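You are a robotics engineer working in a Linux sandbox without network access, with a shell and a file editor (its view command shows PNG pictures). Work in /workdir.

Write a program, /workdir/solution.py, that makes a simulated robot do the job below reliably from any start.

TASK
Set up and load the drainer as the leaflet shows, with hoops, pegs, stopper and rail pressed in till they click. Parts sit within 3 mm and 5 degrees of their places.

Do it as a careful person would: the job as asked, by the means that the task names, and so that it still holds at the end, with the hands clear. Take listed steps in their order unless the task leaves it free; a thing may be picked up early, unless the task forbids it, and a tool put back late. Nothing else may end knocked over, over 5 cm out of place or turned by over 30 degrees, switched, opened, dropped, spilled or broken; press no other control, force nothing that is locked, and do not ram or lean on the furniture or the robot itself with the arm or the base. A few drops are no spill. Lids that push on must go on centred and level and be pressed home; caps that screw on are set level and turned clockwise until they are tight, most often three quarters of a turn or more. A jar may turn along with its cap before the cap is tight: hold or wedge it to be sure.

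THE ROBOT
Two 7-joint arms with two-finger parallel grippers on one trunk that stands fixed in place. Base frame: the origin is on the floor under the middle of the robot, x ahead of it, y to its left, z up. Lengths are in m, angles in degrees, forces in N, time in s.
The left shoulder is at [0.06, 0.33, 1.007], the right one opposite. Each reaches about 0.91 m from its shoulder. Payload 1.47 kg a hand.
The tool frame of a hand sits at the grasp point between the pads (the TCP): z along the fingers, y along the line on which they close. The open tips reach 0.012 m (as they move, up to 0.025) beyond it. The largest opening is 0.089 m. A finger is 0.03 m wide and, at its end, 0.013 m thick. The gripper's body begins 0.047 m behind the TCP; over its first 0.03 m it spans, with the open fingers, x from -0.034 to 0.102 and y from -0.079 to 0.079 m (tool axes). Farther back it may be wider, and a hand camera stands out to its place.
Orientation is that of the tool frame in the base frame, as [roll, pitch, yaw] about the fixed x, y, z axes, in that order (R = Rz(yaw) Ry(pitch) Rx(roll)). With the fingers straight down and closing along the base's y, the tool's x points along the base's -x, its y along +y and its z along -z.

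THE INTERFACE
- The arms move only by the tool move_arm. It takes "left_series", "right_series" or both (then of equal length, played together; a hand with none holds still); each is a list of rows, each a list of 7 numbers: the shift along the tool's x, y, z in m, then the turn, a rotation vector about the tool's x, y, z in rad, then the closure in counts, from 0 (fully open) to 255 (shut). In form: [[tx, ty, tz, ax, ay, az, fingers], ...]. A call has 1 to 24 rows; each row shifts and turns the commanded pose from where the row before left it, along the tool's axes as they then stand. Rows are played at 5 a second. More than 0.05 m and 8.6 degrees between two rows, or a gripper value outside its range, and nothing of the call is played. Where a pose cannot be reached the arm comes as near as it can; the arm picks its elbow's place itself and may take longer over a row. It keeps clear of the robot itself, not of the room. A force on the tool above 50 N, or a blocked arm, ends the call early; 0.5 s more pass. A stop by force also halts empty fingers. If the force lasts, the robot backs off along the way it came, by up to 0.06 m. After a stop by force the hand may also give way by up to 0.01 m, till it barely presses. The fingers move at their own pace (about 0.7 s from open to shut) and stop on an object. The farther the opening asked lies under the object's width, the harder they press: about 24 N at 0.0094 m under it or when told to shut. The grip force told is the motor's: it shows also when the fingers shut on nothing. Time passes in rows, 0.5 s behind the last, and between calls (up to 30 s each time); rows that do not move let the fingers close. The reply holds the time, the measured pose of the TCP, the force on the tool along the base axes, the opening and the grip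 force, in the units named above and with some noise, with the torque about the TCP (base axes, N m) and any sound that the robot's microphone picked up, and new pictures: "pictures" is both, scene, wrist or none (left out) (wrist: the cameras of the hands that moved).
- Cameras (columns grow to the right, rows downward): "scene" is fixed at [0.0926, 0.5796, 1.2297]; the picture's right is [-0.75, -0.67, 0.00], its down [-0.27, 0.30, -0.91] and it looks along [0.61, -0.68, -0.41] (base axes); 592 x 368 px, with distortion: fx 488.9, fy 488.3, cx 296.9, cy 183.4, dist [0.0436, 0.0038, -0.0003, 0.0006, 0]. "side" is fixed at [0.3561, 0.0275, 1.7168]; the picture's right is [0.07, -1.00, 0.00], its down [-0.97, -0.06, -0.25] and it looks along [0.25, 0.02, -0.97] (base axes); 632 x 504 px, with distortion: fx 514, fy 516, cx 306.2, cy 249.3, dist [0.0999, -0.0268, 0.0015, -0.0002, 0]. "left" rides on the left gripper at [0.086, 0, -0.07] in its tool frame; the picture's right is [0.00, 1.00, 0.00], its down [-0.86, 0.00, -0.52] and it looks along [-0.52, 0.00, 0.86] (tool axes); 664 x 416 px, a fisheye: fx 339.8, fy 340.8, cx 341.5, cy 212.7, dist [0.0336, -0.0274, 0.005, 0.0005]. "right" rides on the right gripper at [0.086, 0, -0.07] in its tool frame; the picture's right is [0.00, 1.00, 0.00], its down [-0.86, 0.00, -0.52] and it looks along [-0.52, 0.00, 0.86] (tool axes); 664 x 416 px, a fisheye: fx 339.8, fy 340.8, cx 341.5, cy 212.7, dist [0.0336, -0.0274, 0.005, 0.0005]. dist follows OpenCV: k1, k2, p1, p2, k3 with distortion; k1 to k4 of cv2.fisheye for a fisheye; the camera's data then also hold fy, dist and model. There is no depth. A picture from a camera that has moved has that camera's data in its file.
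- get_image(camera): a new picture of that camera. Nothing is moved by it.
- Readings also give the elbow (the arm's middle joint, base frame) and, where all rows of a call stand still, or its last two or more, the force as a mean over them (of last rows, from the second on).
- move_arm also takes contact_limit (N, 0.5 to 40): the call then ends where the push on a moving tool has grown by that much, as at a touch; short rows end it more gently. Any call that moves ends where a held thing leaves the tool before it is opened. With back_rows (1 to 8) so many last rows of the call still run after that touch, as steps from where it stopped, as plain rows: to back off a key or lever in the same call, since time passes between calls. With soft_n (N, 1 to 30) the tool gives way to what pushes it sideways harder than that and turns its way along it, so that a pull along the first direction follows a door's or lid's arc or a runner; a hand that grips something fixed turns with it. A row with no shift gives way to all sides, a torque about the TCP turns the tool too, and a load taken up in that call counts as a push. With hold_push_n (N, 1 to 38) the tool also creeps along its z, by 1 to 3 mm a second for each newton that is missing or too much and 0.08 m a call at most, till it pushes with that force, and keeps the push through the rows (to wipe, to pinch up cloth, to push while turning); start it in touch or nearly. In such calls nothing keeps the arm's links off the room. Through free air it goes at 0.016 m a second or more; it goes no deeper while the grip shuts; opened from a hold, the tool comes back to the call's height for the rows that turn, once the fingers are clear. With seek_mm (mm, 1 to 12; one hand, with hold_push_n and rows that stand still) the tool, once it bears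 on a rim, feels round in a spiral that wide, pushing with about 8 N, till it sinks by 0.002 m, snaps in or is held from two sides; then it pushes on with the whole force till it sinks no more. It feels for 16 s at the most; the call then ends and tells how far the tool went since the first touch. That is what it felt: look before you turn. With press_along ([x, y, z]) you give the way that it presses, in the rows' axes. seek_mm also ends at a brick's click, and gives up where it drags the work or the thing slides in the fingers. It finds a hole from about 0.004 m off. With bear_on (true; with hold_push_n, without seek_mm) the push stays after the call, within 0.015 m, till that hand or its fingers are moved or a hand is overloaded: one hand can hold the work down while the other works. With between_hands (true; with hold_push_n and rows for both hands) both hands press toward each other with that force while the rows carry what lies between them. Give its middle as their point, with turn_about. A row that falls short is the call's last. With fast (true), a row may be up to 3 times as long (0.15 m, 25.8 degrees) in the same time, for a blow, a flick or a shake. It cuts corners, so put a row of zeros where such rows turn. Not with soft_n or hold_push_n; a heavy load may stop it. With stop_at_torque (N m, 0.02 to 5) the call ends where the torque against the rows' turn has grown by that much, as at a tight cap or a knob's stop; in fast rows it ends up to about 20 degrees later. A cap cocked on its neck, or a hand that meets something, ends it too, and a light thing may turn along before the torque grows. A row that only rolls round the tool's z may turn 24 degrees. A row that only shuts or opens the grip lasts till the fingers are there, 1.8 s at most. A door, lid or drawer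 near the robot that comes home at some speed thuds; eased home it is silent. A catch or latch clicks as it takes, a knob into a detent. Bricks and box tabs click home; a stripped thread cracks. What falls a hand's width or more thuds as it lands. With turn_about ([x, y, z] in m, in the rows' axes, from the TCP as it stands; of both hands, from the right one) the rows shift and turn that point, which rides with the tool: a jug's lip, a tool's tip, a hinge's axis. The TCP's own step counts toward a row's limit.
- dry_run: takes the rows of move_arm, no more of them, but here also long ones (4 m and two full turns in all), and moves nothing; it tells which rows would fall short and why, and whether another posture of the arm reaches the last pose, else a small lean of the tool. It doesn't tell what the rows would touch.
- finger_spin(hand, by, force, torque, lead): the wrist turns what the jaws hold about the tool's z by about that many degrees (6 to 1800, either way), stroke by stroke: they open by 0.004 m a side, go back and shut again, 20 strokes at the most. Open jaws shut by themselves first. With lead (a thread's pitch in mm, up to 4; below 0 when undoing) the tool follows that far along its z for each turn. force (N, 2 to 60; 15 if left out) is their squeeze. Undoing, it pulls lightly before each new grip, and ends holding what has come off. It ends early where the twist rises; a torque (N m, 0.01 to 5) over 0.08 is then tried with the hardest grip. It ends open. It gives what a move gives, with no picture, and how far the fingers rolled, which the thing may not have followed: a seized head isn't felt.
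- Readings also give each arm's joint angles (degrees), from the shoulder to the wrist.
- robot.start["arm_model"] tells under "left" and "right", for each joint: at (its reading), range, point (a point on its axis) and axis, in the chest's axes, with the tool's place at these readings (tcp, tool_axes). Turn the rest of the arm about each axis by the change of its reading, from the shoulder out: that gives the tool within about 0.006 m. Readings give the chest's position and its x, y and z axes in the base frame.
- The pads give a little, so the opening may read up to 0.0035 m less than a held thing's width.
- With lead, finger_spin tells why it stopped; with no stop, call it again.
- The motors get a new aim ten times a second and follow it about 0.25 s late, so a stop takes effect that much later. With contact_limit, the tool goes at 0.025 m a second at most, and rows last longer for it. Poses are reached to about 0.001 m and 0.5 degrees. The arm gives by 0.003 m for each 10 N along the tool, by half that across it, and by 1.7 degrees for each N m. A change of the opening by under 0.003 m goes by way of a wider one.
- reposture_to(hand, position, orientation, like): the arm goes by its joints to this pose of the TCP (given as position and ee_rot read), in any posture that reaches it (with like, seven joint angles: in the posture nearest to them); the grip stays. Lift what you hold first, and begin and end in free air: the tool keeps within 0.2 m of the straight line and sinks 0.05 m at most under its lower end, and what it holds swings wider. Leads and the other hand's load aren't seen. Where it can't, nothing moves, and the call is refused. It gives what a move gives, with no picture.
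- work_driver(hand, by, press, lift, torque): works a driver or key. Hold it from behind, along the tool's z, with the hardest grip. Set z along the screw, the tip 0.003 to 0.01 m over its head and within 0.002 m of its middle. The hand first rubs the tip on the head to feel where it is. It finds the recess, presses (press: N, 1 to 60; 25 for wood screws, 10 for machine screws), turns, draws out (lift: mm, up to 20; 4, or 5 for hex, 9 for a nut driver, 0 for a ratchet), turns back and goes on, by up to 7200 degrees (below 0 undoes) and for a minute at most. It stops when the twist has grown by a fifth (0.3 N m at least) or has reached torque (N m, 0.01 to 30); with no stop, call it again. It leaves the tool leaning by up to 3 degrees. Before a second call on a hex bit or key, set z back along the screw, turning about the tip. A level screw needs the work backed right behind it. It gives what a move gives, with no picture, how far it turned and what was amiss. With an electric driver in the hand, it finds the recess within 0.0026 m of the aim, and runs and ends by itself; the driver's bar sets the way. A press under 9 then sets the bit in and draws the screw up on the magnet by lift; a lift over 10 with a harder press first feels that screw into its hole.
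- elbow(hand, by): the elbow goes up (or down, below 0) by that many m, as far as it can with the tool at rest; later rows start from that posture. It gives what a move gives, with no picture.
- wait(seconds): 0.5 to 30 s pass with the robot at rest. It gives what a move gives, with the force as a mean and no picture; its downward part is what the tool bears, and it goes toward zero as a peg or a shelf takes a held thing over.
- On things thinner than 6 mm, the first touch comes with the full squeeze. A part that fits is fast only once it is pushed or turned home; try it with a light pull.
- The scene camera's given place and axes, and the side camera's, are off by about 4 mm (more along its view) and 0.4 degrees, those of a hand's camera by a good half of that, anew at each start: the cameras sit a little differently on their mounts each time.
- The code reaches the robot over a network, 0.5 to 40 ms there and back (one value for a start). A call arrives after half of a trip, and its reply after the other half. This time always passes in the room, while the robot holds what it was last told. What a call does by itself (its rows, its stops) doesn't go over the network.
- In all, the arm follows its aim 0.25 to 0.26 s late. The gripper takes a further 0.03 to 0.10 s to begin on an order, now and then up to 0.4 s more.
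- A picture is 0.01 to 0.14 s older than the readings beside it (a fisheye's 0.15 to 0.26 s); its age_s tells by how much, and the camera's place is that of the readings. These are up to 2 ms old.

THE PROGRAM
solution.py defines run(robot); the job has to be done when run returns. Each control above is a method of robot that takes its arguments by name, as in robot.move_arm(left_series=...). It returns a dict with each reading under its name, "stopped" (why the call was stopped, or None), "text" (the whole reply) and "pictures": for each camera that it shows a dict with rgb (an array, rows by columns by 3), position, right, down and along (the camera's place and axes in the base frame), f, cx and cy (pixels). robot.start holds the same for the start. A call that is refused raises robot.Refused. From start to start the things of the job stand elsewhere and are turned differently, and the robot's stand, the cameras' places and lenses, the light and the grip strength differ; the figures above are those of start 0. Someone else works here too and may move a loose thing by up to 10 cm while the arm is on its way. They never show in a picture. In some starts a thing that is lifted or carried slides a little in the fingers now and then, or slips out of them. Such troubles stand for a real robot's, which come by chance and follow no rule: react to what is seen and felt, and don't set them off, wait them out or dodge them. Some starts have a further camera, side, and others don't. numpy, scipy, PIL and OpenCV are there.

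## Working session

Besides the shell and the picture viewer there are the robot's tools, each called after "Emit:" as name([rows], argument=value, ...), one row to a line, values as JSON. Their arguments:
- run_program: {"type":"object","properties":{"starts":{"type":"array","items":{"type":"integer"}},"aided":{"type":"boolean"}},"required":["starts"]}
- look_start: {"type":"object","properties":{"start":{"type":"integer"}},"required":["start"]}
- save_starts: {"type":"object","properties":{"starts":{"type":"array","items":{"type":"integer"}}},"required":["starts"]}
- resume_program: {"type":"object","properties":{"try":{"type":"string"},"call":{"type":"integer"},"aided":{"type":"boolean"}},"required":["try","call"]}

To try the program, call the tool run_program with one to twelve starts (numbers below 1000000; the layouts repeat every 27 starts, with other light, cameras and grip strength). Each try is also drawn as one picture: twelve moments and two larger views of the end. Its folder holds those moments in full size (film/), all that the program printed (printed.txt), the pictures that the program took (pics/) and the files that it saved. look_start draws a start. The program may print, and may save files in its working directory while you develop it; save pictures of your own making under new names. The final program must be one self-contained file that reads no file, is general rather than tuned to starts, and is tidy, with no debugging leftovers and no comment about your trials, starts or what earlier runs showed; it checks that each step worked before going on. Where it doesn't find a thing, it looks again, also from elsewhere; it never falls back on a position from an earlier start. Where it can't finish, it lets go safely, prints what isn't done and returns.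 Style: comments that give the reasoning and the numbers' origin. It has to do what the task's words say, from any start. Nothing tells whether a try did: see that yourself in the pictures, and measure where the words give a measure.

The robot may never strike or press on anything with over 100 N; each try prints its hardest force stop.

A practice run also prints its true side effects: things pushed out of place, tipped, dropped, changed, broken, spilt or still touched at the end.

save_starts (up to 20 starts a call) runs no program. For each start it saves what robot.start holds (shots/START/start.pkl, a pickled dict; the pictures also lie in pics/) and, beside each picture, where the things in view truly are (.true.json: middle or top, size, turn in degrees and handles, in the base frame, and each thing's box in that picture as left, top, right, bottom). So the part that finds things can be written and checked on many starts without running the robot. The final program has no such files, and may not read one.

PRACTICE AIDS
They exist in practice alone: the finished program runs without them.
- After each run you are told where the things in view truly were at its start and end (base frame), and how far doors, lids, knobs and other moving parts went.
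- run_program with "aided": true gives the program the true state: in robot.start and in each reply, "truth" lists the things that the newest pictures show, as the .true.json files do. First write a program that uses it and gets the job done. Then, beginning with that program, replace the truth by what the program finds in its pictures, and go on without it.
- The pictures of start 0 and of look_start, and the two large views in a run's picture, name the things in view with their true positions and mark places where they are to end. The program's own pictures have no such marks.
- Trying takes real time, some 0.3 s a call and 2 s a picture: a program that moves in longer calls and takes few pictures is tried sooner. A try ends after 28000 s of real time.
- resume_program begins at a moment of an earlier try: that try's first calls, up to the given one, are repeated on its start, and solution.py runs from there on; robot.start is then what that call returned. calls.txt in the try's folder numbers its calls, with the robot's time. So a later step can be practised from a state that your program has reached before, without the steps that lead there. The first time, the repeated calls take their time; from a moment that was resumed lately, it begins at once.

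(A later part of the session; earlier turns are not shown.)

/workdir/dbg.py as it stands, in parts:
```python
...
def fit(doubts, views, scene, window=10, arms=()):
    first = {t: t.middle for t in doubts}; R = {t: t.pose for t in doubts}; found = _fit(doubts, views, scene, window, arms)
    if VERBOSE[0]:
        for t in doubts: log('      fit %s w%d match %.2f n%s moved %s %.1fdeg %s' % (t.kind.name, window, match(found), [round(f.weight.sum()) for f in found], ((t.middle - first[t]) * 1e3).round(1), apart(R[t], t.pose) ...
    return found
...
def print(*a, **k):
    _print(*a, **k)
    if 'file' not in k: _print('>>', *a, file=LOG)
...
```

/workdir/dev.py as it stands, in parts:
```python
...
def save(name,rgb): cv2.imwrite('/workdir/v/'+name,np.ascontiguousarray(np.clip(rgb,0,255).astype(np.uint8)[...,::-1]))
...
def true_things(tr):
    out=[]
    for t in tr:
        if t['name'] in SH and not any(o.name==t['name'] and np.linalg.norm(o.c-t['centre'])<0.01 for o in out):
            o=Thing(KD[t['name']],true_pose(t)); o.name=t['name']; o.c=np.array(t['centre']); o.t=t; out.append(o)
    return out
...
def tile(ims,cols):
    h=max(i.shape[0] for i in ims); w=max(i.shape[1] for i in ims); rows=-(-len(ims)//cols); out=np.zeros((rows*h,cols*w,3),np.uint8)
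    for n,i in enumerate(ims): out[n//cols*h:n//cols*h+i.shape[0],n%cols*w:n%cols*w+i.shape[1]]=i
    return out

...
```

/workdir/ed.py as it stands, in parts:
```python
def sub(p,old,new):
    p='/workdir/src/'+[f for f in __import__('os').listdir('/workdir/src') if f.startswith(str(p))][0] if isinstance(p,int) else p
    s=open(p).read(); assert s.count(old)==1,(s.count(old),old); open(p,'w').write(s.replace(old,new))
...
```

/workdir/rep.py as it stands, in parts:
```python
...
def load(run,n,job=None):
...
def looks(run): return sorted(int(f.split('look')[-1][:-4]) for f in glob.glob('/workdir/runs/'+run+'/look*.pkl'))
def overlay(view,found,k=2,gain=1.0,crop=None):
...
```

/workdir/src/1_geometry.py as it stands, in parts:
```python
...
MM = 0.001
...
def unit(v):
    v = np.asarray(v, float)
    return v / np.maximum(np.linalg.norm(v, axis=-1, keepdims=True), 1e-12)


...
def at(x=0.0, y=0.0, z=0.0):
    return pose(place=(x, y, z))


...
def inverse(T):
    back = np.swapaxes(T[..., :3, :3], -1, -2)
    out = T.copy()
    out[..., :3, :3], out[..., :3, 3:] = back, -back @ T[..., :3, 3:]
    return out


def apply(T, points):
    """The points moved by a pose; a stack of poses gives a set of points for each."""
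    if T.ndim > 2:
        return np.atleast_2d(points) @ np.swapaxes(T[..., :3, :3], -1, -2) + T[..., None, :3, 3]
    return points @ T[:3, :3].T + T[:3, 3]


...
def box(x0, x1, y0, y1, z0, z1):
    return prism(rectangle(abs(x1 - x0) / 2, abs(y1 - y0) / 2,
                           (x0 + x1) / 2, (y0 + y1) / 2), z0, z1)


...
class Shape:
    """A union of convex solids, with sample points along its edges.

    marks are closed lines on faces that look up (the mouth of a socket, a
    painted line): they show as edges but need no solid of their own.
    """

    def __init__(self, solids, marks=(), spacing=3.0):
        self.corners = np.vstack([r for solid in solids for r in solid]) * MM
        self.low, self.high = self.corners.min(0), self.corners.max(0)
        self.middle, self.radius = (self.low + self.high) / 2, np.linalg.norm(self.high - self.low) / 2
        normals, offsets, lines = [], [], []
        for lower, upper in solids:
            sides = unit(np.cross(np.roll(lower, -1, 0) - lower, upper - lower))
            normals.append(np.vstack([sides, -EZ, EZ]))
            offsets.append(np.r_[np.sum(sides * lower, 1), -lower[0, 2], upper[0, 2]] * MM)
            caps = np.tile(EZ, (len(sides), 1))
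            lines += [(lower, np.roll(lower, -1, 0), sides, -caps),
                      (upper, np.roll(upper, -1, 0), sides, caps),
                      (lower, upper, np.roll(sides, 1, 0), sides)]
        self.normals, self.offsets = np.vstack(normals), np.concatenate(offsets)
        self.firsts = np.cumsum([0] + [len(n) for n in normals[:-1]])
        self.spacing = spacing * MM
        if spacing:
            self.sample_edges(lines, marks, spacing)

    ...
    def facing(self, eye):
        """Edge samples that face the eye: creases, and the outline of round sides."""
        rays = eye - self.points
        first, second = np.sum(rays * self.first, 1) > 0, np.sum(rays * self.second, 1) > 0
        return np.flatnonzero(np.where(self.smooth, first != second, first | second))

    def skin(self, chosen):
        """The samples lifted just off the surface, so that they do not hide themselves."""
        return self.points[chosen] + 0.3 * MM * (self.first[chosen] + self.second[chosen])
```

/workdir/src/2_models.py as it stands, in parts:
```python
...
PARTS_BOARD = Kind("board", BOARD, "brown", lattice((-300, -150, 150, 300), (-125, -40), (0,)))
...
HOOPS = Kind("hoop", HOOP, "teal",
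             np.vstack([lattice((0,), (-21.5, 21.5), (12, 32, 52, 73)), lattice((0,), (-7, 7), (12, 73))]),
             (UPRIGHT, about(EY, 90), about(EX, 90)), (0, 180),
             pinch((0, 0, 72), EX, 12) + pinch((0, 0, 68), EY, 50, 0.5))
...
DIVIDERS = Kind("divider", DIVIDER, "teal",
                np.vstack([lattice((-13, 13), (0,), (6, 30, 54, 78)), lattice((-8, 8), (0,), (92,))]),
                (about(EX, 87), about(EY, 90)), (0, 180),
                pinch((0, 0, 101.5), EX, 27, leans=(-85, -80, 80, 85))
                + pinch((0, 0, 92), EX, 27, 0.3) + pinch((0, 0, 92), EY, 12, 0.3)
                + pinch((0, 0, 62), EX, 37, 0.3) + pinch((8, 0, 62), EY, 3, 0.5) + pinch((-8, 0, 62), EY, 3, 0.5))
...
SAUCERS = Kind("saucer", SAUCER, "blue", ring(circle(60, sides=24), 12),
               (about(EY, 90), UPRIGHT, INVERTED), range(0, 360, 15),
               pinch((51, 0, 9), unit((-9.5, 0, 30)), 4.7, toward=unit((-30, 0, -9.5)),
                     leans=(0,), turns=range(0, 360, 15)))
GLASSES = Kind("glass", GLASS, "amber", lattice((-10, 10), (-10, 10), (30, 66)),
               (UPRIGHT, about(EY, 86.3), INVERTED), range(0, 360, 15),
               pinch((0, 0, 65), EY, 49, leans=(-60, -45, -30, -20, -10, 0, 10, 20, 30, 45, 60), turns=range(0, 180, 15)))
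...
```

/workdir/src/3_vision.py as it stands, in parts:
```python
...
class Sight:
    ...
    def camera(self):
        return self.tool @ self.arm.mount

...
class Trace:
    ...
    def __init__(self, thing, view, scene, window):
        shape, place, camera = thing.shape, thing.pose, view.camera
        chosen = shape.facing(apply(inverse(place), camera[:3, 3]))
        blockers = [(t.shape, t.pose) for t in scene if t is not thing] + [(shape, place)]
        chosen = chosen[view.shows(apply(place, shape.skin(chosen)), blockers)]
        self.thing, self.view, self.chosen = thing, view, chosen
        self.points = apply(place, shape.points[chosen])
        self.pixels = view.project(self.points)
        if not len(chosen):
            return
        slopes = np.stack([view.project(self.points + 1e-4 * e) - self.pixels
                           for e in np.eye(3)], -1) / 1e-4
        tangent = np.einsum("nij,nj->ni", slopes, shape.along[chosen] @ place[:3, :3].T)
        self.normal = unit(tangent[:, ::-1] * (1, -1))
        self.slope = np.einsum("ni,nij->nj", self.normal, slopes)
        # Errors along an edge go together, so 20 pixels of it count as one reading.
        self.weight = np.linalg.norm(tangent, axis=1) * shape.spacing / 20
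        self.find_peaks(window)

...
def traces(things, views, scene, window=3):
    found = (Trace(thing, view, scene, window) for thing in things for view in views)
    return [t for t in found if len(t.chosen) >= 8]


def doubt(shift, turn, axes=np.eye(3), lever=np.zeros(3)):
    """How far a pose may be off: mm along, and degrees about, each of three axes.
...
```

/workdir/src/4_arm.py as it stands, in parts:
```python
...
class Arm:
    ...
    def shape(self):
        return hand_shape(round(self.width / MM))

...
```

```bash
cd /workdir; cat dbg.py rep.py dev.py ed.py mk.py sim.py; ls; ls runs
```

```text
# ======== development harness (not part of the final program)
import pickle, time, traceback, os
np.set_printoptions(precision=2, suppress=True, linewidth=220)
LOG = open('log.txt', 'w', buffering=1)
def log(*a): print(*a, file=LOG)
KINDS = {k.name: k for k in (TRAY, PARTS_BOARD, SURROUNDINGS, HOOPS, PEGS, STOPPERS, RAILS, CUPS, DIVIDERS, SAUCERS, GLASSES)}
TRUE = {'drainer base': 'base', 'saucer hoop': 'hoop', 'orange peg': 'peg', 'black drain stopper': 'stopper', 'steel rail': 'rail',
        'hooked cutlery cup': 'cup', 'cup divider': 'divider', 'saucer': 'saucer', 'amber tea glass': 'glass'}
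class Spy:
    def __init__(s, robot):
        s.r, s.start, s.Refused, s.n, s.t, s.truth, s.last = robot, robot.start, robot.Refused, 0, 0, None, None
    def __getattr__(s, name):
        def call(**kw):
            s.n += 1
            try: r = getattr(s.r, name)(**kw)
            except s.Refused as e:
                log('  #%d %s REFUSED %s' % (s.n, name, e)); raise
            s.t = r.get('time_s', s.t); s.last = r
            if r.get('pictures'): s.truth = r.get('truth')
            h = kw.get('hand') or ('left' if 'left_series' in kw else 'right')
            opt = {k: (np.round(v, 2).tolist()) for k, v in kw.items() if k in ('contact_limit', 'hold_push_n', 'seek_mm', 'soft_n')}
            e = ''
            if name == 'move_arm' and not r['stopped']:
                rows = np.array(kw[h + '_series']); A = functools.reduce(np.matmul, pose(spin(rows[:, 3:6]), rows[:, :3]), JOB[0].arms[h == 'right'].aim)
                e = 'e%s' % ((r[h + '_position'] - A[:3, 3]) * 1e3).round(1)
            stop = r['stopped'] or ''
            if 'changed by as much' in stop: stop = 'TOUCH' + stop.split()[3]
            log('  #%d t%.0f %s n%d %s p%s %s F%s w%.1f %s %s' % (s.n, s.t, h[0] + ('' if name == 'move_arm' else ' ' + name), len(kw.get(h + '_series', ())), ' '.join(k[0] + str(v) for k, v in opt.items()), (np.array(r[h + '_position']) * 1e3).round(1), e,
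                np.array(r[h + '_contact_force']).round().astype(int), r[h + '_gripper_width'] * 1e3, stop[:110], ' '.join(l for l in r['text'].splitlines() if l.startswith(('heard', 'note', 'seek')))))
            return r
        return call
def err(job, thing):
    T = [t for t in (job.robot.truth or []) if TRUE.get(t['name']) == thing.kind.name]
    if not T: return ''
    t = min(T, key=lambda t: np.linalg.norm(thing.middle - t['centre']))
    return 'err%s tilt %.1f/%s' % (((thing.middle - t['centre']) * 1e3).round(1), angle_between(thing.pose[:3, 2], EZ), t.get('tilt', 0))
def state(job):
    ix = lambda t: job.things.index(t) if t in job.things else None
    return dict(n=job.robot.n, things=[(t.kind.name, t.pose) for t in job.things], room=[t.pose for t in job.room],
                holders=[(ix(a), ix(b)) for a, b in job.holders.items()], parts=[ix(s.part) for s in job.steps],
                arms=[dict(mount=a.mount, closure=a.closure, load=ix(a.load), hold=a.hold, gripped=getattr(a, 'gripped', 0), pose=a.pose, joints=a.joints, width=a.width) for a in job.arms])
def restore(job, S):
    job.things = [Thing(KINDS[k], p) for k, p in S['things']]; job.room = [Thing(SURROUNDINGS, p) for p in S['room']]
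    get = lambda i: None if i is None else job.things[i]
    job.board = (job.all_of(PARTS_BOARD) or [None])[0]; job.holders = {get(a): get(b) for a, b in S['holders'] if a is not None and b is not None}
    for s, i in zip(job.steps, S['parts']): s.part = get(i)
    for a, d in zip(job.arms, S['arms']): a.__dict__.update(d); a.load = get(d['load'])
def wrap(cls, name, before=None, after=None):
    old = getattr(cls, name)
    def new(s, *a, **k):
        if before: before(s, *a)
        t0 = time.process_time(); r = old(s, *a, **k)
        if after: after(s, r, time.process_time() - t0, *a)
        return r
    setattr(cls, name, new)
def _look(job, views, dt, *arms):
    pickle.dump(dict(state=state(job), truth=job.robot.truth, views=[(v.arm.side, cv2.imencode('.png', job.robot.last['pictures'][v.arm.side]['rgb'])[1]) for v in views]),
                open('look%03d.pkl' % job.robot.n, 'wb'))
wrap(Mover, 'look', after=_look)
_fit = fit
def fit(doubts, views, scene, window=10, arms=()):
    first = {t: t.middle for t in doubts}; R = {t: t.pose for t in doubts}; found = _fit(doubts, views, scene, window, arms)
    if VERBOSE[0]:
        for t in doubts: log('      fit %s w%d match %.2f n%s moved %s %.1fdeg %s' % (t.kind.name, window, match(found), [round(f.weight.sum()) for f in found], ((t.middle - first[t]) * 1e3).round(1), apart(R[t], t.pose)[1], err(JOB[0], t)))
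    return found
VERBOSE, JOB = [True], [None]
def quiet(*a): VERBOSE[0] = False
def loud(job, r, dt, *a):
    VERBOSE[0] = True
    if isinstance(r, list):
        for t in r: log('   found', t.kind.name, (t.middle * 1e3).round(1), err(job, t), 'cpu %.1f' % dt)
        if not r: log('   no', a[0].name, 'cpu %.1f' % dt)
wrap(Finder, 'identify', quiet, loud)
def _do(job, step):
    pickle.dump(state(job), open('state%03d.pkl' % job.robot.n, 'wb')); log('== step', job.steps.index(step), step.kind.name, 'call', job.robot.n, 't%.0f' % job.robot.t)
wrap(Job, 'do', _do)
wrap(Job, 'fetch', lambda job, thing, g: log('   fetch %s %s cost %.1f w%.0f+%.0f z%s x%s' % (thing.kind.name, g.arm.side, g.cost, g.width * 1e3, g.spare * 1e3, (thing.pose @ inverse(g.hold))[:3, 2], (thing.pose @ inverse(g.hold))[:3, 0])))
wrap(Job, 'lower', after=lambda job, r, dt, arm, step, *a: log('   lower', r, 'left %.1f' % (job.height_left(arm, step) * 1e3)))
wrap(Job, 'press', after=lambda job, r, dt, *a: log('   press', r))
_print = print
def print(*a, **k):
    _print(*a, **k)
    if 'file' not in k: _print('>>', *a, file=LOG)
_run = run
_init = Job.__init__
def _new_init(job, robot):
    JOB[0] = job
    if RESUME:
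        now = robot.start; robot.start = pickle.load(open(RESUME[0] + '/start.pkl', 'rb')); _init(job, robot)
        S = pickle.load(open(RESUME[0] + '/state%03d.pkl' % RESUME[1], 'rb')); restore(job, S); robot.n = S['n']
        for a in job.arms: a.read(now)
        job.survey = lambda: None
    else: _init(job, robot)
    pickle.dump(robot.start, open('start.pkl', 'wb'))
Job.__init__ = _new_init
def run(robot):
    try: _run(Spy(robot))
    except Exception:
        log(traceback.format_exc()); raise
    log('cpu %.0f' % time.process_time())
from dev import *
np.set_printoptions(precision=2,suppress=True,linewidth=220)
KINDS = {k.name: k for k in (TRAY, PARTS_BOARD, SURROUNDINGS, HOOPS, PEGS, STOPPERS, RAILS, CUPS, DIVIDERS, SAUCERS, GLASSES)}
_d=open('/workdir/dbg.py').read(); exec(_d[_d.index('def restore'):_d.index('def wrap')])
class R0:
    class Refused(Exception): pass
def load(run,n,job=None):
    run=glob.glob('/workdir/runs/'+run+'*')[0] if not os.path.isdir('/workdir/runs/'+run) else '/workdir/runs/'+run
    if job is None:
        r=R0(); r.start=pickle.load(open(run+'/start.pkl','rb')); job=Job(r)
    f=run+'/look%03d.pkl'%n
    if not os.path.exists(f):
        restore(job,pickle.load(open(run+'/state%03d.pkl'%n,'rb'))); return job,[],None
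    d=pickle.load(open(f,'rb')); restore(job,d['state'])
    V=[]
    for side,png in d['views']:
        rgb=cv2.imdecode(png,1); v=View(rgb,job.arms[side=='right'],job.hands()); v.rgb=rgb; V.append(v)
    return job,V,d['truth']
def looks(run): return sorted(int(f.split('look')[-1][:-4]) for f in glob.glob('/workdir/runs/'+run+'/look*.pkl'))
def overlay(view,found,k=2,gain=1.0,crop=None):
    im=cv2.resize(np.clip(view.rgb*gain,0,255).astype(np.uint8),None,fx=k,fy=k,interpolation=cv2.INTER_CUBIC)
    for t in found:
        if t.view is not view: continue
        for p,a in zip(t.pixels,t.agreement()):
            q=np.round((p+0.5)*k-0.5).astype(int); cv2.circle(im,tuple(q),1 if k>=2 else 0,(0,255,0) if a>0.5 else (255,0,255),-1)
    if crop is not None:
        c=np.clip(view.project(crop[0]).astype(int),crop[1],(664-crop[1],416-crop[1])); im=im[(c[1]-crop[1])*k:(c[1]+crop[1])*k,(c[0]-crop[1])*k:(c[0]+crop[1])*k]
    return im
def truly(thing,truth):
    T=[t for t in true_things(truth or []) if t.kind is thing.kind]
    return min(T,key=lambda t:np.linalg.norm(t.middle-thing.middle)) if T else None
if __name__=='__main__':
    ims=[]
    for a in sys.argv[2:]:
        j,V,tr=load(sys.argv[1],int(a))
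        F=traces([t for t in j.things if t is not j.board],V,j.things)
        ims+=[overlay(v,F,1 if len(sys.argv)>4 else 2) for v in V]
    save('a.png',tile(ims,3 if len(sys.argv)>4 else 2))
import sys,glob,pickle,time,types,os
import numpy as np, cv2
def build(extra=''):
    src=''.join(open(f).read() for f in sorted(glob.glob('/workdir/src/[0-9]_*.py')))
    return src+extra
exec(compile(build(),'sol','exec'))
def save(name,rgb): cv2.imwrite('/workdir/v/'+name,np.ascontiguousarray(np.clip(rgb,0,255).astype(np.uint8)[...,::-1]))
class FArm:
    def __init__(s,n): s.name=n; s.mount=np.eye(4)
class FThing:
    def __init__(s,name,shape,pose_): s.name,s.shape,s.pose=name,shape,pose_
    @property
    def middle(s): return apply(s.pose,s.shape.middle)
SH={'drainer base':BASE,'brown parts board':BOARD,'saucer hoop':HOOP,'orange peg':PEG,'black drain stopper':STOPPER,'steel rail':RAIL,'hooked cutlery cup':CUP,'cup divider':DIVIDER,'saucer':SAUCER,'amber tea glass':GLASS}
KD={n:[k for k in (TRAY,PARTS_BOARD,HOOPS,PEGS,STOPPERS,RAILS,CUPS,DIVIDERS,SAUCERS,GLASSES) if k.shape is sh][0] for n,sh in SH.items()}
def true_pose(t):
    sh=SH[t['name']]; tilt=t.get('tilt',0); T=about(EZ,t['yaw'])
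    if t['name']=='cup divider': T=T@about(EX,tilt)
    elif t['name']=='saucer': T=T@about(EY,tilt)
    T=shifted(T,np.array(t['centre'])-apply(T,sh.middle))
    return T
def true_things(tr):
    out=[]
    for t in tr:
        if t['name'] in SH and not any(o.name==t['name'] and np.linalg.norm(o.c-t['centre'])<0.01 for o in out):
            o=Thing(KD[t['name']],true_pose(t)); o.name=t['name']; o.c=np.array(t['centre']); o.t=t; out.append(o)
    return out
def load_survey(f):
    d=pickle.load(open(f,'rb')); arms={h:FArm(h) for h in('left','right')}
    V=[]
    for i,v in enumerate(d['views']):
        a=arms[v['hand']]; a.pose=pose(v['R'],v['p']); c=v['pic']
        if i<2: a.mount=inverse(a.pose)@pose(spin(spin_of(np.column_stack([c[k] for k in('right','down','along')]))),c['position'])
        V.append(View(c,a,[(hand_shape(round(v['w']*1000)),a.pose)]))
    return d,arms,V
def overlay(view,found,k=2,gain=1.0):
    im=cv2.resize(np.clip(view.lens['rgb']*gain,0,255).astype(np.uint8),None,fx=k,fy=k,interpolation=cv2.INTER_CUBIC)
    for t in found:
        if t.view is not view: continue
        for p,a in zip(t.pixels,t.agreement()):
            q=np.round((p+0.5)*k-0.5).astype(int); cv2.circle(im,tuple(q),0 if k<4 else 1,(0,255,0) if a>0.5 else (255,0,255),-1)
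    return im
def tile(ims,cols):
    h=max(i.shape[0] for i in ims); w=max(i.shape[1] for i in ims); rows=-(-len(ims)//cols); out=np.zeros((rows*h,cols*w,3),np.uint8)
    for n,i in enumerate(ims): out[n//cols*h:n//cols*h+i.shape[0],n%cols*w:n%cols*w+i.shape[1]]=i
    return out

def edge_stats(data,shape,round_=False):
    """data: list of traces of that shape. Displacement of each edge line, in the part's frame (mm)."""
    from collections import defaultdict
    G=defaultdict(list)
    for t in data:
        k=np.argmax(t.strength*np.exp(-0.5*(t.offsets/1.5)**2),1); i=np.arange(len(k)); o=t.offsets[i,k]; w=(t.strength*np.exp(-0.5*(t.offsets/2.0)**2))[i,k]
        sl=t.slope@t.T[:3,:3]*MM
        for c,oo,ww,s_,tw in zip(t.chosen,o,w,sl,t.weight):
            p=shape.points[c]*1000; a=shape.along[c]
            if round_:
                r=np.hypot(*p[:2]); key=('side',round(p[2]/20)*20) if shape.smooth[c] else ('r%.1f'%r if 0 else 'r%d'%round(r),'z%.1f'%p[2]); J=[s_[:2]@p[:2]/r,s_[2]]
            else:
                ax=np.argmax(np.abs(a))
                if abs(a[ax])<0.999: continue
                oth=[j for j in range(3) if j!=ax]; key=tuple('%s%.1f'%('xyz'[j],p[j]) for j in oth); J=s_[oth]
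            G[key].append((*J,oo,ww,tw))
    for key in sorted(G,key=str):
        A=np.array(G[key]); w=A[:,3]*A[:,4]
        if A[:,4].sum()<15: continue
        H=(A[:,:2].T*w)@A[:,:2]+np.eye(2)*0.02*w.sum(); x=np.linalg.solve(H,(A[:,:2].T*w)@A[:,2])
        print('   ',key,'n %d seen %.2f'%(A[:,4].sum(),w.sum()/A[:,4].sum()),x.round(2),'sd',np.sqrt(np.diag(np.linalg.inv(H))*w.sum()).round(1))
def sub(p,old,new):
    p='/workdir/src/'+[f for f in __import__('os').listdir('/workdir/src') if f.startswith(str(p))][0] if isinstance(p,int) else p
    s=open(p).read(); assert s.count(old)==1,(s.count(old),old); open(p,'w').write(s.replace(old,new))
def span(p,start,end,new):
    p='/workdir/src/'+[f for f in __import__('os').listdir('/workdir/src') if f.startswith(str(p))][0] if isinstance(p,int) else p
    s=open(p).read(); assert s.count(start)==1,(s.count(start),start); i=s.index(start); k=s.index(end,i+1) if end else len(s); open(p,'w').write(s[:i]+new+s[k:])
import sys,glob
src=''.join(open(f).read() for f in sorted(glob.glob('/workdir/src/[0-9]_*.py')))
if len(sys.argv)>1 and sys.argv[1]=='final': pass
else:
    src+=open('/workdir/dbg.py').read()
    src+='\nRESUME=%r\n'%((('/workdir/runs/'+sys.argv[1],int(sys.argv[2])) if len(sys.argv)>2 else None),)
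compile(src,'s','exec'); open('/workdir/solution.py','w').write(src)
"""Kinematic stand-in for the robot: checks that plans exist and how long they take."""
from dev import *
import json
np.set_printoptions(precision=2,suppress=True,linewidth=200)
def layout(s):
    T=[]
    for f in glob.glob(f'/workdir/shots/{s}/pics/*.true.json'):
        d=json.load(open(f)); T+=d if isinstance(d,list) else d['things']
    S=true_things(T)
    if not any(t.kind is PARTS_BOARD for t in S):
        y=[t for t in S if t.kind is RAILS][0].c[1]+0.185; b=Thing(PARTS_BOARD,at(0.656,y,0.752)@about(EZ,-90)); S.append(b)
    b=[t for t in S if t.kind is PARTS_BOARD][0]; b.pose=at(*b.pose[:2,3],0.752)@about(EZ,-90)
    return S
class Fake:
    class Refused(Exception): pass
    def __init__(s,n):
        s.start=pickle.load(open(f'/workdir/shots/{n}/start.pkl','rb')); s.k={h:Arm(s,h) for h in('left','right')}; s.t=0; s.rep=0; s.job=None; s.worst=1
        for a in s.k.values(): a.pose=a.forward(a.joints)[0]
    def reply(s,stop=None,text=''):
        r=dict(stopped=stop,text=text,pictures=s.start['pictures'])
        for h,a in s.k.items():
            r[h+'_position']=a.pose[:3,3]; r[h+'_ee_rot']=Rotation.from_matrix(a.pose[:3,:3]).as_euler('xyz',degrees=True); r[h+'_joint angles']=np.degrees(a.joints); r[h+'_gripper_width']=a.width
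        return r
    def move_arm(s,pictures=None,contact_limit=None,**kw):
        text=''; stop=None
        for h,a in s.k.items():
            rows=kw.get(h+'_series')
            if rows is None: continue
            assert len(rows)<=24
            for r in rows:
                assert np.linalg.norm(r[:3])<=0.05 and np.degrees(np.linalg.norm(r[3:6]))<=8.6,r
                if contact_limit==13: text='heard: snap'; break
                if contact_limit==3 and s.left(h)<0.0005: stop='touch'; break
                a.pose=a.pose@pose(spin(r[3:6]),r[:3]); a.joints,ok=a.solve(a.pose,a.joints,5); s.t+=0.2
                if not ok or (a.joints<a.limits[:,0]).any() or (a.joints>a.limits[:,1]).any(): print('   !! short',h,np.degrees(a.joints))
                s.z=getattr(s,'z',0)+r[2]
                A=s.job.arms[h=='right']
                if A.load: A.load.pose=a.pose@A.hold
                s.worst=min(s.worst,a.distance_to(s.k['left' if h=='right' else 'right'],a.joints))
            a.width=s.w if r[6]==255 else 0.0888-0.000349*r[6]
        s.t+=0.5
        return s.reply(stop,text)
    def left(s,h): A=s.job.arms[h=='right']; return s.job.height_left(A,s.job.cur)
    def reposture_to(s,hand,position,orientation,like):
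        a=s.k[hand]; a.pose=pose(Rotation.from_euler('xyz',orientation,degrees=True).as_matrix(),position); a.joints,ok=a.solve(a.pose,np.radians(like),20); s.t+=5; s.rep+=1
        if not ok or np.isinf(a.strain(a.joints)): print('   !! reposture',np.degrees(a.joints),ok)
        return s.reply()
class SJ(Job):
    def calibrate(s,a,b):
        s.things=layout(s.n); s.board=s.all_of(PARTS_BOARD)[0]; s.room=[Thing(SURROUNDINGS,s.board.pose)]; return True
    def identify(s,*a): return [1]
    def confirm(s,*a): return True
    def audit(s,*a): pass
    def lower(s,arm,step,aside): s.cur=step; return Job.lower(s,arm,step,aside)
    def fetch(s,thing,grip):
        s.robot.w=grip.width; Job.fetch(s,thing,grip); a=grip.arm
        s.note='%s %s cost %.1f w%.0f+%.0f tool z%s x%s q%s'%(thing.kind.name,a.side,grip.cost,grip.width*1e3,grip.spare*1e3,a.pose[:3,2],a.pose[:3,0],np.degrees(a.joints).round().astype(int))
    def measure(s,arm,step,lookers):
        o=lookers[-1]; ray=(o.pose@o.mount)[:3,3]-arm.load.middle
        if V: print('  ',s.note,'-> z',arm.pose[:3,2],'x',arm.pose[:3,0],np.degrees(arm.joints).round().astype(int),'obs',len(lookers),ray,'t%.0f'%s.robot.t,'rep',s.robot.rep)
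        s.costs.append(s.note.split()[0][:3]+s.note.split()[1][0].upper()+s.note.split()[3]+('' if len(lookers)==2 else '!'))
    def check(s,thing,step,views): s.holders[thing],step.part=s.holder_of(step),thing
if __name__=='__main__':
    V=len(sys.argv)==2
    for n in map(int,sys.argv[1:]):
        t0=time.time(); r=Fake(n); j=SJ(r); r.job=j; j.n=n; j.costs=[]
        try: j.work(); j.finish()
        except Trouble as e: print('TROUBLE',e)
        print(n,'done',sum(bool(s.part) for s in j.steps),'t %.0f rep %d cpu %.0f arms %.3f'%(r.t,r.rep,time.time()-t0,r.worst),*j.costs,flush=True)
ba.py
camlib.py
dbg.py
dev.py
e1.py
e2.py
e3.py
e4.py
e5.py
e6.py
e7.py
e8.py
e9.py
ed.py
kin.py
lib0.py
meas.py
mk.py
mont.py
mounts.pkl
pics
rep.py
runs
shots
sim.py
solution.py
src
start0
t1.py
t10.py
t11.py
t2.py
t3.py
t4.py
t5.py
t6.py
t7.py
t8.py
t9.py
v
003_start11
004_start0
005_start21
006_start21
007_start0
008_start0
009_start28
009_start31
009_start33
009_start35
009_start36
009_start37
009_start38
009_start39
009_start40
009_start44
009_start50
009_start53
010_start0
011_start0
012_start0
012_start1
012_start3
012_start5
013_start0
014_start0
015_start0
016_start0
017_start0
```

```bash
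cd /workdir; export OMP_NUM_THREADS=1 OPENBLAS_NUM_THREADS=1; cat t8.py | head -50; cat t9.py | head -50; for r in 012_start0 012_start1 012_start3 012_start5; do ls runs/$r | grep look | tr '\n' ' '; echo; done
```

```text
from sim import *
def assembled(n,upto):
    r=Fake(n); j=SJ(r); r.job=j; j.n=n; j.costs=[]; j.calibrate(0,0)
    for st in j.steps[:upto]:
        th=[t for t in j.all_of(st.kind) if t not in j.holders][0]; th.pose=j.goal_of(st)[0]; j.holders[th]=j.holder_of(st); st.part=th
    return j
if __name__=='__main__':
    j=assembled(0,8); st=j.steps[8]; th=j.all_of(DIVIDERS)[0]; goal,entry=j.goal_of(st); k=DIVIDERS
    for g in range(len(k.frames)):
        if not (g<8 or abs(k.frames[g][2,2])<0.4 and g<58): continue
        for gl in goal@k.twins:
            for d in (0.004,0.002):
                hold=at(z=tip_reach(k.widths[g])-d)@inverse(k.frames[g]); a=th.pose@inverse(hold); b=gl@inverse(hold)
                if a[2,2]>-0.5 or b[0,2]<0: continue
                print(g,d,a[:3,2],b[:3,2],b[:3,0],'%.1f %.1f'%(j.clearance(a,k.widths[g],0.012,th)*1e3,j.clearance(b,k.widths[g],0.007,th)*1e3),[(A.postures(a)[1].min().round(1),A.postures(b)[1].min().round(1)) for A in j.arms], {t.kind.name:round(gaps(hand_shape(34),b[None],[t],0.008)[0]*1e3,1) for t in j.obstacles(th) if gaps(hand_shape(34),b[None],[t],0.008)[0]<0.008})
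from t8 import *
for up in (11,):
    j=assembled(0,up); st=j.steps[up]; th=[t for t in j.all_of(GLASSES) if t not in j.holders][0]; goal,entry=j.goal_of(st); k=GLASSES; R=[]
    for g in range(len(k.frames)):
        if k.frames[g][2,2]>-0.6: continue
        for d in (0.012,0.004):
            hold=at(z=tip_reach(k.widths[g])-d)@inverse(k.frames[g]); b=goal@inverse(hold)
            S=[A.postures(b)[1].min().round(1) for A in j.arms]
            if min(S)>5 or b[0,2]<0: continue
            R.append((j.clearance(b,k.widths[g],0.007,th)*1e3,d,b[:3,2],b[:3,0],S,{t.kind.name:round(gaps(hand_shape(57),b[None],[t],0.008)[0]*1e3,1) for t in j.obstacles(th) if gaps(hand_shape(57),b[None],[t],0.008)[0]<0.008},hand_shape(57).nearest(apply(hold,k.shape.points),0.005)))
    for r in sorted(R,key=lambda r:-r[0])[:28]: print('%.1f'%r[0],*r[1:])
    print()
look004.pkl look006.pkl look010.pkl look012.pkl look016.pkl look018.pkl look022.pkl look024.pkl look027.pkl look035.pkl look044.pkl look047.pkl look054.pkl look065.pkl look068.pkl look075.pkl look082.pkl 
look004.pkl look006.pkl look010.pkl look012.pkl look016.pkl look018.pkl look022.pkl look024.pkl look027.pkl look034.pkl look045.pkl look050.pkl look059.pkl look066.pkl look069.pkl look077.pkl look085.pkl look092.pkl look100.pkl look112.pkl look124.pkl look140.pkl look146.pkl look158.pkl look161.pkl look171.pkl look181.pkl look184.pkl look191.pkl look203.pkl look206.pkl look208.pkl look218.pkl look227.pkl look236.pkl look245.pkl look256.pkl look267.pkl look284.pkl 
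look004.pkl look006.pkl look008.pkl look012.pkl look014.pkl look018.pkl look020.pkl look024.pkl look027.pkl look034.pkl look042.pkl look045.pkl look058.pkl look070.pkl look077.pkl look088.pkl look100.pkl look105.pkl look116.pkl look126.pkl look129.pkl look137.pkl look146.pkl look151.pkl look159.pkl look171.pkl look174.pkl look180.pkl look189.pkl look192.pkl look207.pkl look217.pkl look220.pkl look227.pkl look237.pkl look249.pkl look257.pkl look266.pkl look278.pkl look295.pkl look303.pkl look316.pkl look325.pkl look337.pkl look350.pkl look360.pkl look380.pkl look383.pkl look385.pkl look387.pkl look391.pkl look393.pkl look395.pkl look397.pkl look399.pkl look401.pkl look403.pkl look405.pkl look407.pkl look409.pkl look411.pkl look413.pkl look415.pkl look419.pkl look421.pkl look423.pkl look425.pkl look427.pkl 
look004.pkl look006.pkl look010.pkl look012.pkl look016.pkl look018.pkl look022.pkl look024.pkl look027.pkl look034.pkl look042.pkl look045.pkl look054.pkl look066.pkl look069.pkl look077.pkl look084.pkl look096.pkl 
```

```bash
cd /workdir; grep -v '^  #' runs/012_start0/log.txt | cut -c1-170 | head -120
```

```text
      fit base w14 match 0.65 n[177, 203, 157, 59, 176, 199, 155, 59] moved [ 0.6  0.5 -0.2] 1.1deg err[-0.4  0.5 -2.2] tilt 1.0/0
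      fit base w12 match 0.82 n[77, 82, 178, 206, 156, 54, 175, 195, 155, 50] moved [ 0.7 -0.8  3.1] 0.8deg err[ 0.2 -0.3  0.8] tilt 0.3/0
      fit base w5 match 0.82 n[77, 82, 178, 206, 156, 54, 175, 195, 154, 50] moved [-0. -0.  0.] 0.1deg err[ 0.2 -0.3  0.9] tilt 0.3/0
      fit board w14 match 0.58 n[124, 97, 151, 126, 150, 86, 115, 69] moved [-8.7 -5.5 -0.1] 0.1deg 
      fit board w14 match 0.38 n[95, 81, 151, 130, 135, 75, 95, 48] moved [ 1.3 -2.5 -0.1] 0.0deg 
      fit board w14 match 0.33 n[100, 76, 171, 141, 124, 90, 83, 39] moved [ 1.4  0.3 -0. ] 2.0deg 
   found saucer [715.9 255.5 813.1] err[-0.1 -0.5  0.1] tilt 89.3/89 cpu 6.7
   found saucer [715.9 190.2 813.1] err[-0.1 -0.8  0.1] tilt 89.3/89 cpu 6.7
   found glass [570.3 185.  788.2] err[-0.7  0.   0.2] tilt 0.4/180 cpu 2.0
   found glass [570.7 275.5 788. ] err[-0.3  0.5  0. ] tilt 0.1/180 cpu 2.0
   found rail [ 711.  -190.3  812.9] err[ 0.  -0.3  0.9] tilt 0.1/0 cpu 3.7
   found hoop [560.8  14.8 791.8] err[-0.2 -0.2  0.8] tilt 0.2/0 cpu 2.8
   found hoop [561.3 104.8 791.1] err[ 0.3 -0.2  0.1] tilt 0.5/0 cpu 2.8
   found hoop [561.1  59.7 791. ] err[ 0.1 -0.3 -0. ] tilt 0.5/0 cpu 2.8
   found cup [ 711.9 -283.5  795.8] err[ 0.9 -0.5 -0.2] tilt 0.6/0 cpu 4.1
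   found peg [560.7 -80.8 780.7] err[-0.3 -0.8 -0.3] tilt 1.4/0 cpu 1.7
   found peg [560.4 -35.8 780.9] err[-0.6 -0.8 -0.1] tilt 1.5/0 cpu 1.7
   found divider [ 592.7 -141.4  757.2] err[-0.3 -0.4  1.2] tilt 87.6/87 cpu 3.3
   found stopper [ 606.8 -322.4  763.8] err[-0.2 -0.4 -0.2] tilt 1.1/0 cpu 1.0
== step 0 hoop call 24 t52
   fetch hoop left cost 0.1 w12+12 z[ 0.17 -0.   -0.99] x[ 0.99 -0.    0.17]
      fit hoop w10 match 0.84 n[15] moved [ 0.2  0.3 -0. ] 0.1deg err[0.  0.1 0.8] tilt 0.1/0
      fit hoop w10 match 0.83 n[15] moved [-0.7  0.3 -3.5] 0.6deg err[-1.1  0.2 -2.8] tilt 0.5/0
      fit base w10 match 0.86 n[229, 44] moved [0.6 0.4 0.3] 0.4deg err[0.8 0.1 1.1] tilt 0.6/0
   lower False left 7.8
   press True
      fit base w10 match 0.87 n[218, 43] moved [ 0.1  0.  -0.4] 0.1deg err[0.9 0.2 0.7] tilt 0.7/0
      fit hoop w10 match 0.82 n[14] moved [-0.1  0.3 -0.9] 0.7deg err[-0.5  0.4 -4.3] tilt 0.8/0
>> hoop: the hoop is 4.9 mm and 1 degrees off its place
== step 0 hoop call 44 t113
   fetch hoop left cost 0.0 w12+12 z[ 0.19 -0.   -0.98] x[ 0.98 -0.01  0.19]
      fit hoop w10 match 0.74 n[14] moved [ 0.2 -0.1 -0.1] 0.2deg err[-0.3  0.3 -4.4] tilt 0.6/0
      fit hoop w10 match 0.88 n[16] moved [-0.5  0.3  1.1] 0.3deg err[-1.3  0.5 -4. ] tilt 0.7/1
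      fit base w10 match 0.86 n[225, 44] moved [0.2 0.2 0.2] 0.1deg err[1.1 0.4 0.9] tilt 0.6/0
   lower False left 7.4
   press True
      fit base w10 match 0.86 n[221, 42] moved [ 0.5  0.2 -0.3] 0.2deg err[0.6 0.6 0.6] tilt 0.7/0
      fit hoop w10 match 0.78 n[14] moved [-0.4  0.5 -1. ] 0.9deg err[-1.2  0.9 -4.4] tilt 0.7/0
>> hoop: the hoop is 5.3 mm and 1 degrees off its place
== step 0 hoop call 65 t147
   fetch hoop left cost 0.0 w12+12 z[ 0.17  0.01 -0.99] x[0.99 0.   0.17]
      fit hoop w10 match 0.79 n[14] moved [-0.3  0.2 -0. ] 0.6deg err[-1.5  1.1 -4.4] tilt 0.7/0
      fit hoop w10 match 0.84 n[16] moved [-0.1  0.1  0.9] 1.1deg err[-1.5  0.2 -3.4] tilt 0.3/1
      fit base w10 match 0.85 n[220, 43] moved [-0.   0.1  0.3] 0.1deg err[0.5 0.6 0.9] tilt 0.6/0
   lower False left 7.9
   press True
      fit base w10 match 0.86 n[222, 43] moved [0.2 0.  0.1] 0.1deg err[ 0.7 -0.4  1.1] tilt 0.6/0
      fit hoop w10 match 0.82 n[14] moved [ 0.3  0.3 -1.3] 0.7deg err[-1.  -0.4 -5.3] tilt 0.6/0
>> hoop: the hoop is 6.7 mm and 1 degrees off its place
>> Not done: hoop, hoop, hoop, peg, peg, stopper, rail, cup, divider, saucer, saucer, glass, glass
cpu 57
```

```bash
cd /workdir; export OMP_NUM_THREADS=1 OPENBLAS_NUM_THREADS=1; cat > t12.py <<'E'
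from rep import *
ims=[]
for run,n in (('012_start0',27),('012_start0',35),('012_start3',34),('012_start3',42)):
    j,V,tr=load(run,n)
    for v in V: ims.append(overlay(v,[],1,1.2))
save('a.png',tile(ims,2))
E
python3 t12.py
```

```text
(no output)
```

View /workdir/v/a.png

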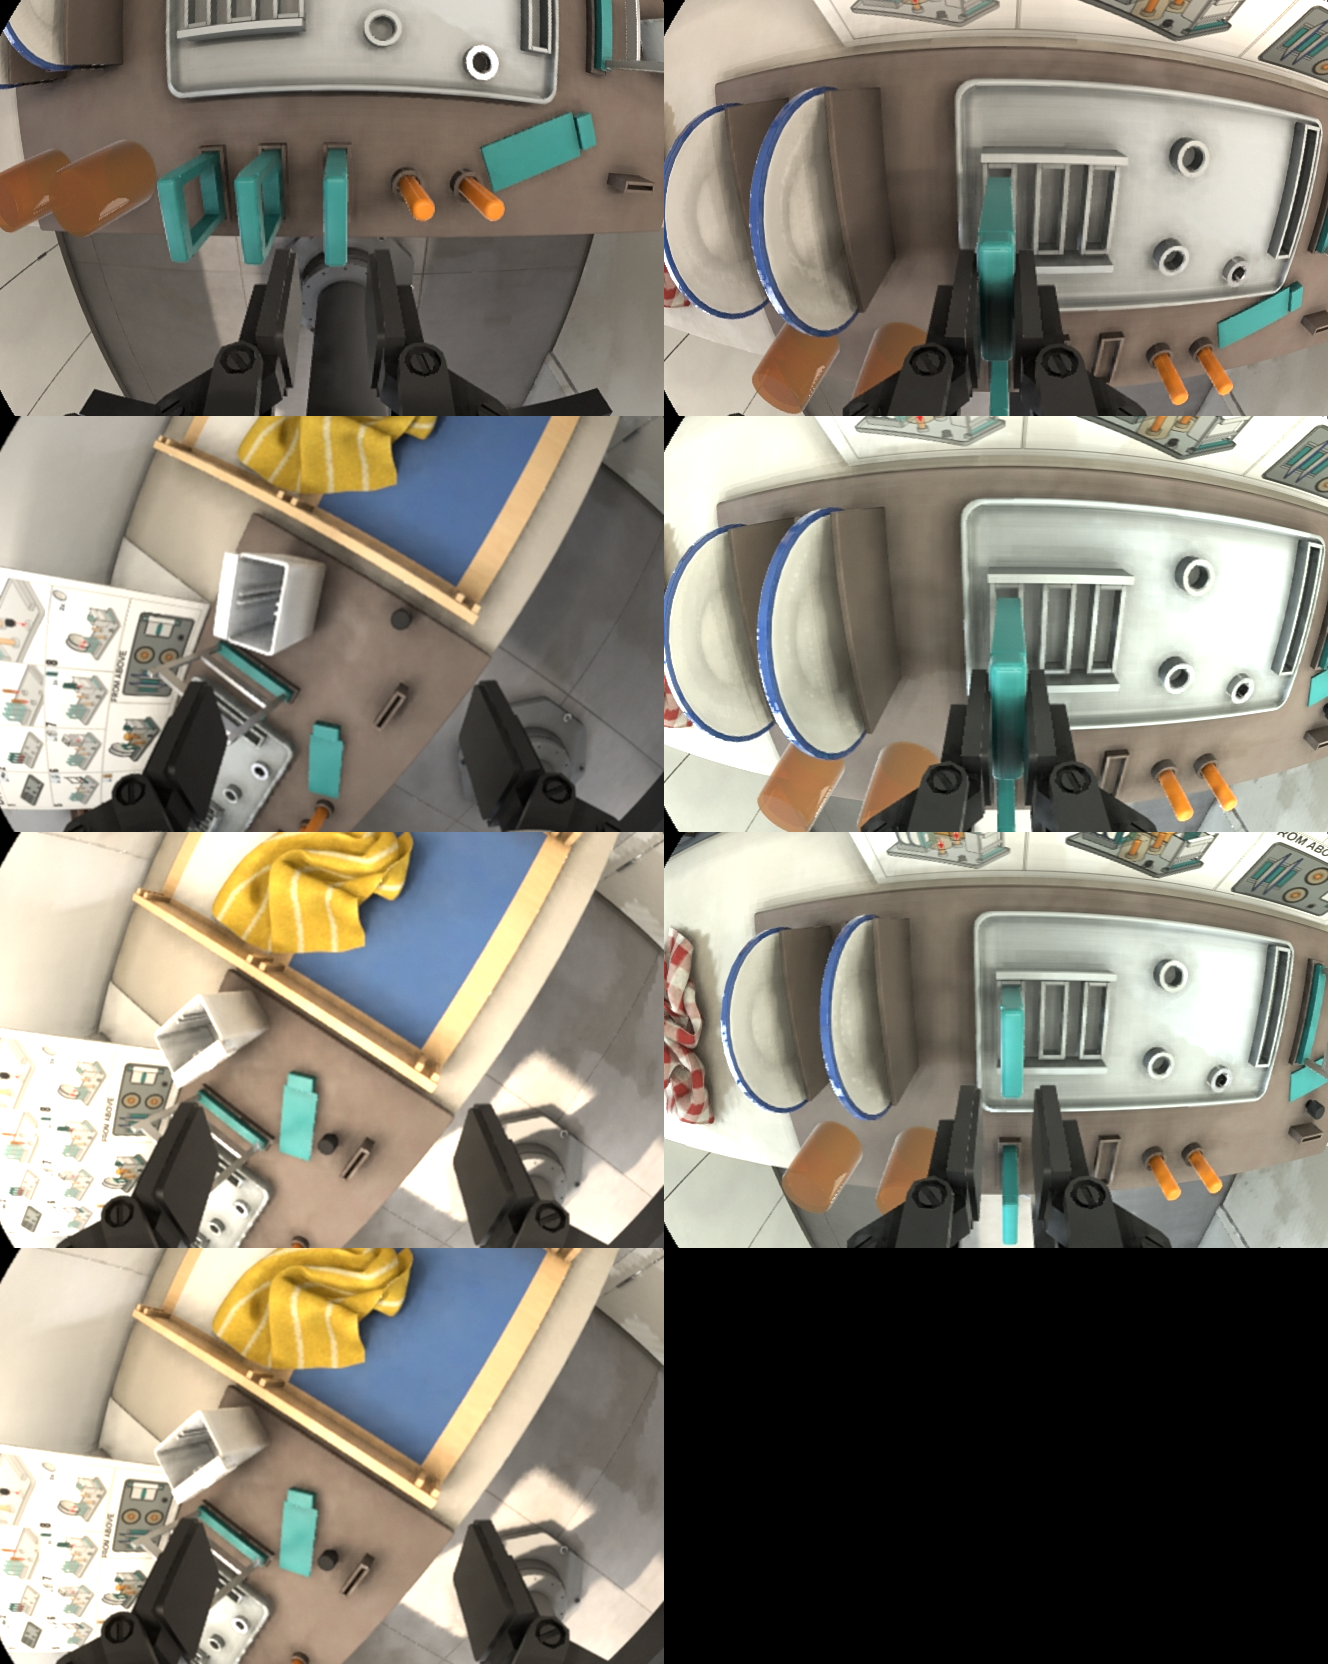

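```bash
cd /workdir; export OMP_NUM_THREADS=1 OPENBLAS_NUM_THREADS=1; cat > p1.py <<'E'
from ed import *
sub(1,'''    painted line): they show as edges but need no solid of their own.
    """

    def __init__(self, solids, marks=(), spacing=3.0):''','''    painted line): they show as edges but need no solid of their own.
    bevel is the radius (mm) to which the real part's edges are rounded.
    """

    def __init__(self, solids, marks=(), spacing=3.0, bevel=0.0):''')
sub(1,'''        self.spacing = spacing * MM
''','''        self.spacing, self.bevel = spacing * MM, bevel * MM
''')
sub(1,'''    def skin(self, chosen):''','''    def apparent(self, chosen, eye):
        """Where the samples show: on the bevel, at its middle or where the ray grazes it."""
        points, first, second = self.points[chosen], self.first[chosen], self.second[chosen]
        rays, outward = eye - points, first + second
        grazed = unit(np.cross(self.along[chosen], rays))
        grazed *= np.sign(np.sum(grazed * outward, 1, keepdims=True))
        crease = (np.sum(rays * first, 1) > 0) & (np.sum(rays * second, 1) > 0)
        centres = points - self.bevel * outward / (1 + np.sum(first * second, 1, keepdims=True))
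        return centres + self.bevel * np.where(crease[:, None], unit(outward), grazed)

    def skin(self, chosen):''')
sub(3,'''        chosen = shape.facing(apply(inverse(place), camera[:3, 3]))
''','''        eye = apply(inverse(place), camera[:3, 3])
        chosen = shape.facing(eye)
''')
sub(3,"self.points = apply(place, shape.points[chosen])","self.points = apply(place, shape.apparent(chosen, eye))")
E
python3 p1.py; cat > t13.py <<'E'
from rep import *
from collections import defaultdict
R=defaultdict(list)
B=(0,0.7,1.2,1.8,2.4,3)
for run in ('012_start0','012_start1','012_start3','012_start5'):
  L=looks(run)
  for n in L[:8]+L[8:40:2]:
    if n>380: break
    j0,_,_=load(run,L[8]); 
    j,V,tr=load(run,n)
    for a,b in zip(j.arms,j0.arms): a.mount=b.mount
    T=true_things(tr or [])
    for t in T:
        if t.kind is PARTS_BOARD or (t.t.get('tilt',0)>2 and t.kind not in(SAUCERS,DIVIDERS,GLASSES)): continue
        if t.kind is GLASSES: t.pose=at(*t.c)@at(*-t.shape.middle)
        P=t.pose
        for v in V:
            if np.linalg.norm(v.camera[:3,3]-t.middle)>0.3: continue
            r=[]
            for b in B:
                t.shape.bevel=b*MM; t.pose=P
                F=traces([t],[v],T)
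                if not F: break
                F=fit({t:doubt(0.4,0.2)},[v],T,4)
                if not F: break
                f=F[0]; r.append(((f.strength*np.exp(-0.5*(f.offsets/0.7)**2)).max(1)@f.weight,f.weight.sum()))
            t.pose=P; t.shape.bevel=0
            if len(r)==len(B): R[t.kind.name].append(r)
for k,r in R.items():
    r=np.array(r); print(k,len(r),(r[:,:,0].sum(0)/r[:,:,1].sum(0)).round(3)*100)
E
time timeout 550 python3 t13.py
```

```text
glass 27 [64.6 66.3 65.7 63.1 59.3 55.7]
hoop 115 [59.6 63.2 63.8 61.8 58.1 53.5]
base 46 [74.8 74.1 71.3 66.6 61.6 57.2]
saucer 71 [75.8 72.8 68.1 62.2 58.2 55.1]
peg 56 [68.5 68.4 68.3 68.6 68.5 68.2]
rail 25 [66.8 65.6 63.2 57.3 51.  46.1]
cup 15 [57.8 58.2 54.8 48.2 44.1 43.6]
divider 11 [67.1 66.5 64.  60.4 56.5 52.2]
stopper 13 [53.6 53.  54.9 57.  54.1 51. ]
real	3m0.237s
user	2m58.382s
sys	0m0.622s
```

```bash
cd /workdir; export OMP_NUM_THREADS=1 OPENBLAS_NUM_THREADS=1; cat > t14.py <<'E'
from rep import *
from collections import defaultdict
D=[]
for run in ('012_start0','012_start1','012_start3','012_start5'):
  L=looks(run); j0,_,_=load(run,L[8])
  for n in L[:8]+L[8:30]:
    j,V,tr=load(run,n)
    for a,b in zip(j.arms,j0.arms): a.mount=b.mount
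    T=true_things(tr or [])
    for t in T:
        if t.kind is HOOPS and t.t.get('tilt',0)<1:
            for v in V:
                if np.linalg.norm(v.camera[:3,3]-t.middle)<0.3: D.append((t,v,T))
print(len(D))
def score(shape):
    s=w=0; close=[]
    for t,v,T in D:
        t.shape=shape; P=t.pose
        F=fit({t:doubt(0.4,0.2)},[v],[x for x in T if np.linalg.norm(x.middle-t.middle)<0.1],4); t.pose=P
        if F: f=F[0]; s+=(f.strength*np.exp(-0.5*(f.offsets/0.7)**2)).max(1)@f.weight; w+=f.weight.sum()
    return s/w
def mk(top,side,inner,foot):
    sh=Shape([box(-6, 6, -25, 25, 0, 17.5), box(-6, 6, -25, 25, 69, 78)] + [box(-6, 6, 18 * s, 25 * s, 17.5, 69) for s in (1, -1)])
    p=sh.points*1000; b=np.where(p[:,2]>77.9,top,np.where(p[:,2]<0.1,foot,np.where(np.abs(p[:,1])>24.9,side,inner)))*MM
    old=sh.apparent
    def ap(ch,eye): sh.bevel=b[ch][:,None]; return old(ch,eye)
    sh.apparent=ap; return sh
D=D[::2]
for a in ((0,0,0,0),(1.2,1.2,1.2,1.2),(2,1.2,1.2,1.2),(2.8,1.2,1.2,1.2),(2,2,1.2,1.2),(2,1.2,0.3,1.2),(2,2,0.3,2),(2,0.6,0.6,0.6)): print(a,round(score(mk(*a)),3),flush=True)
E
time timeout 550 python3 t14.py
```

```text
184
(0, 0, 0, 0) 0.571
(1.2, 1.2, 1.2, 1.2) 0.613
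(2, 1.2, 1.2, 1.2) 0.619
(2.8, 1.2, 1.2, 1.2) 0.615
(2, 2, 1.2, 1.2) 0.62
(2, 1.2, 0.3, 1.2) 0.639
(2, 2, 0.3, 2) 0.641
(2, 0.6, 0.6, 0.6) 0.625
real	0m34.521s
user	0m32.572s
sys	0m1.558s
```

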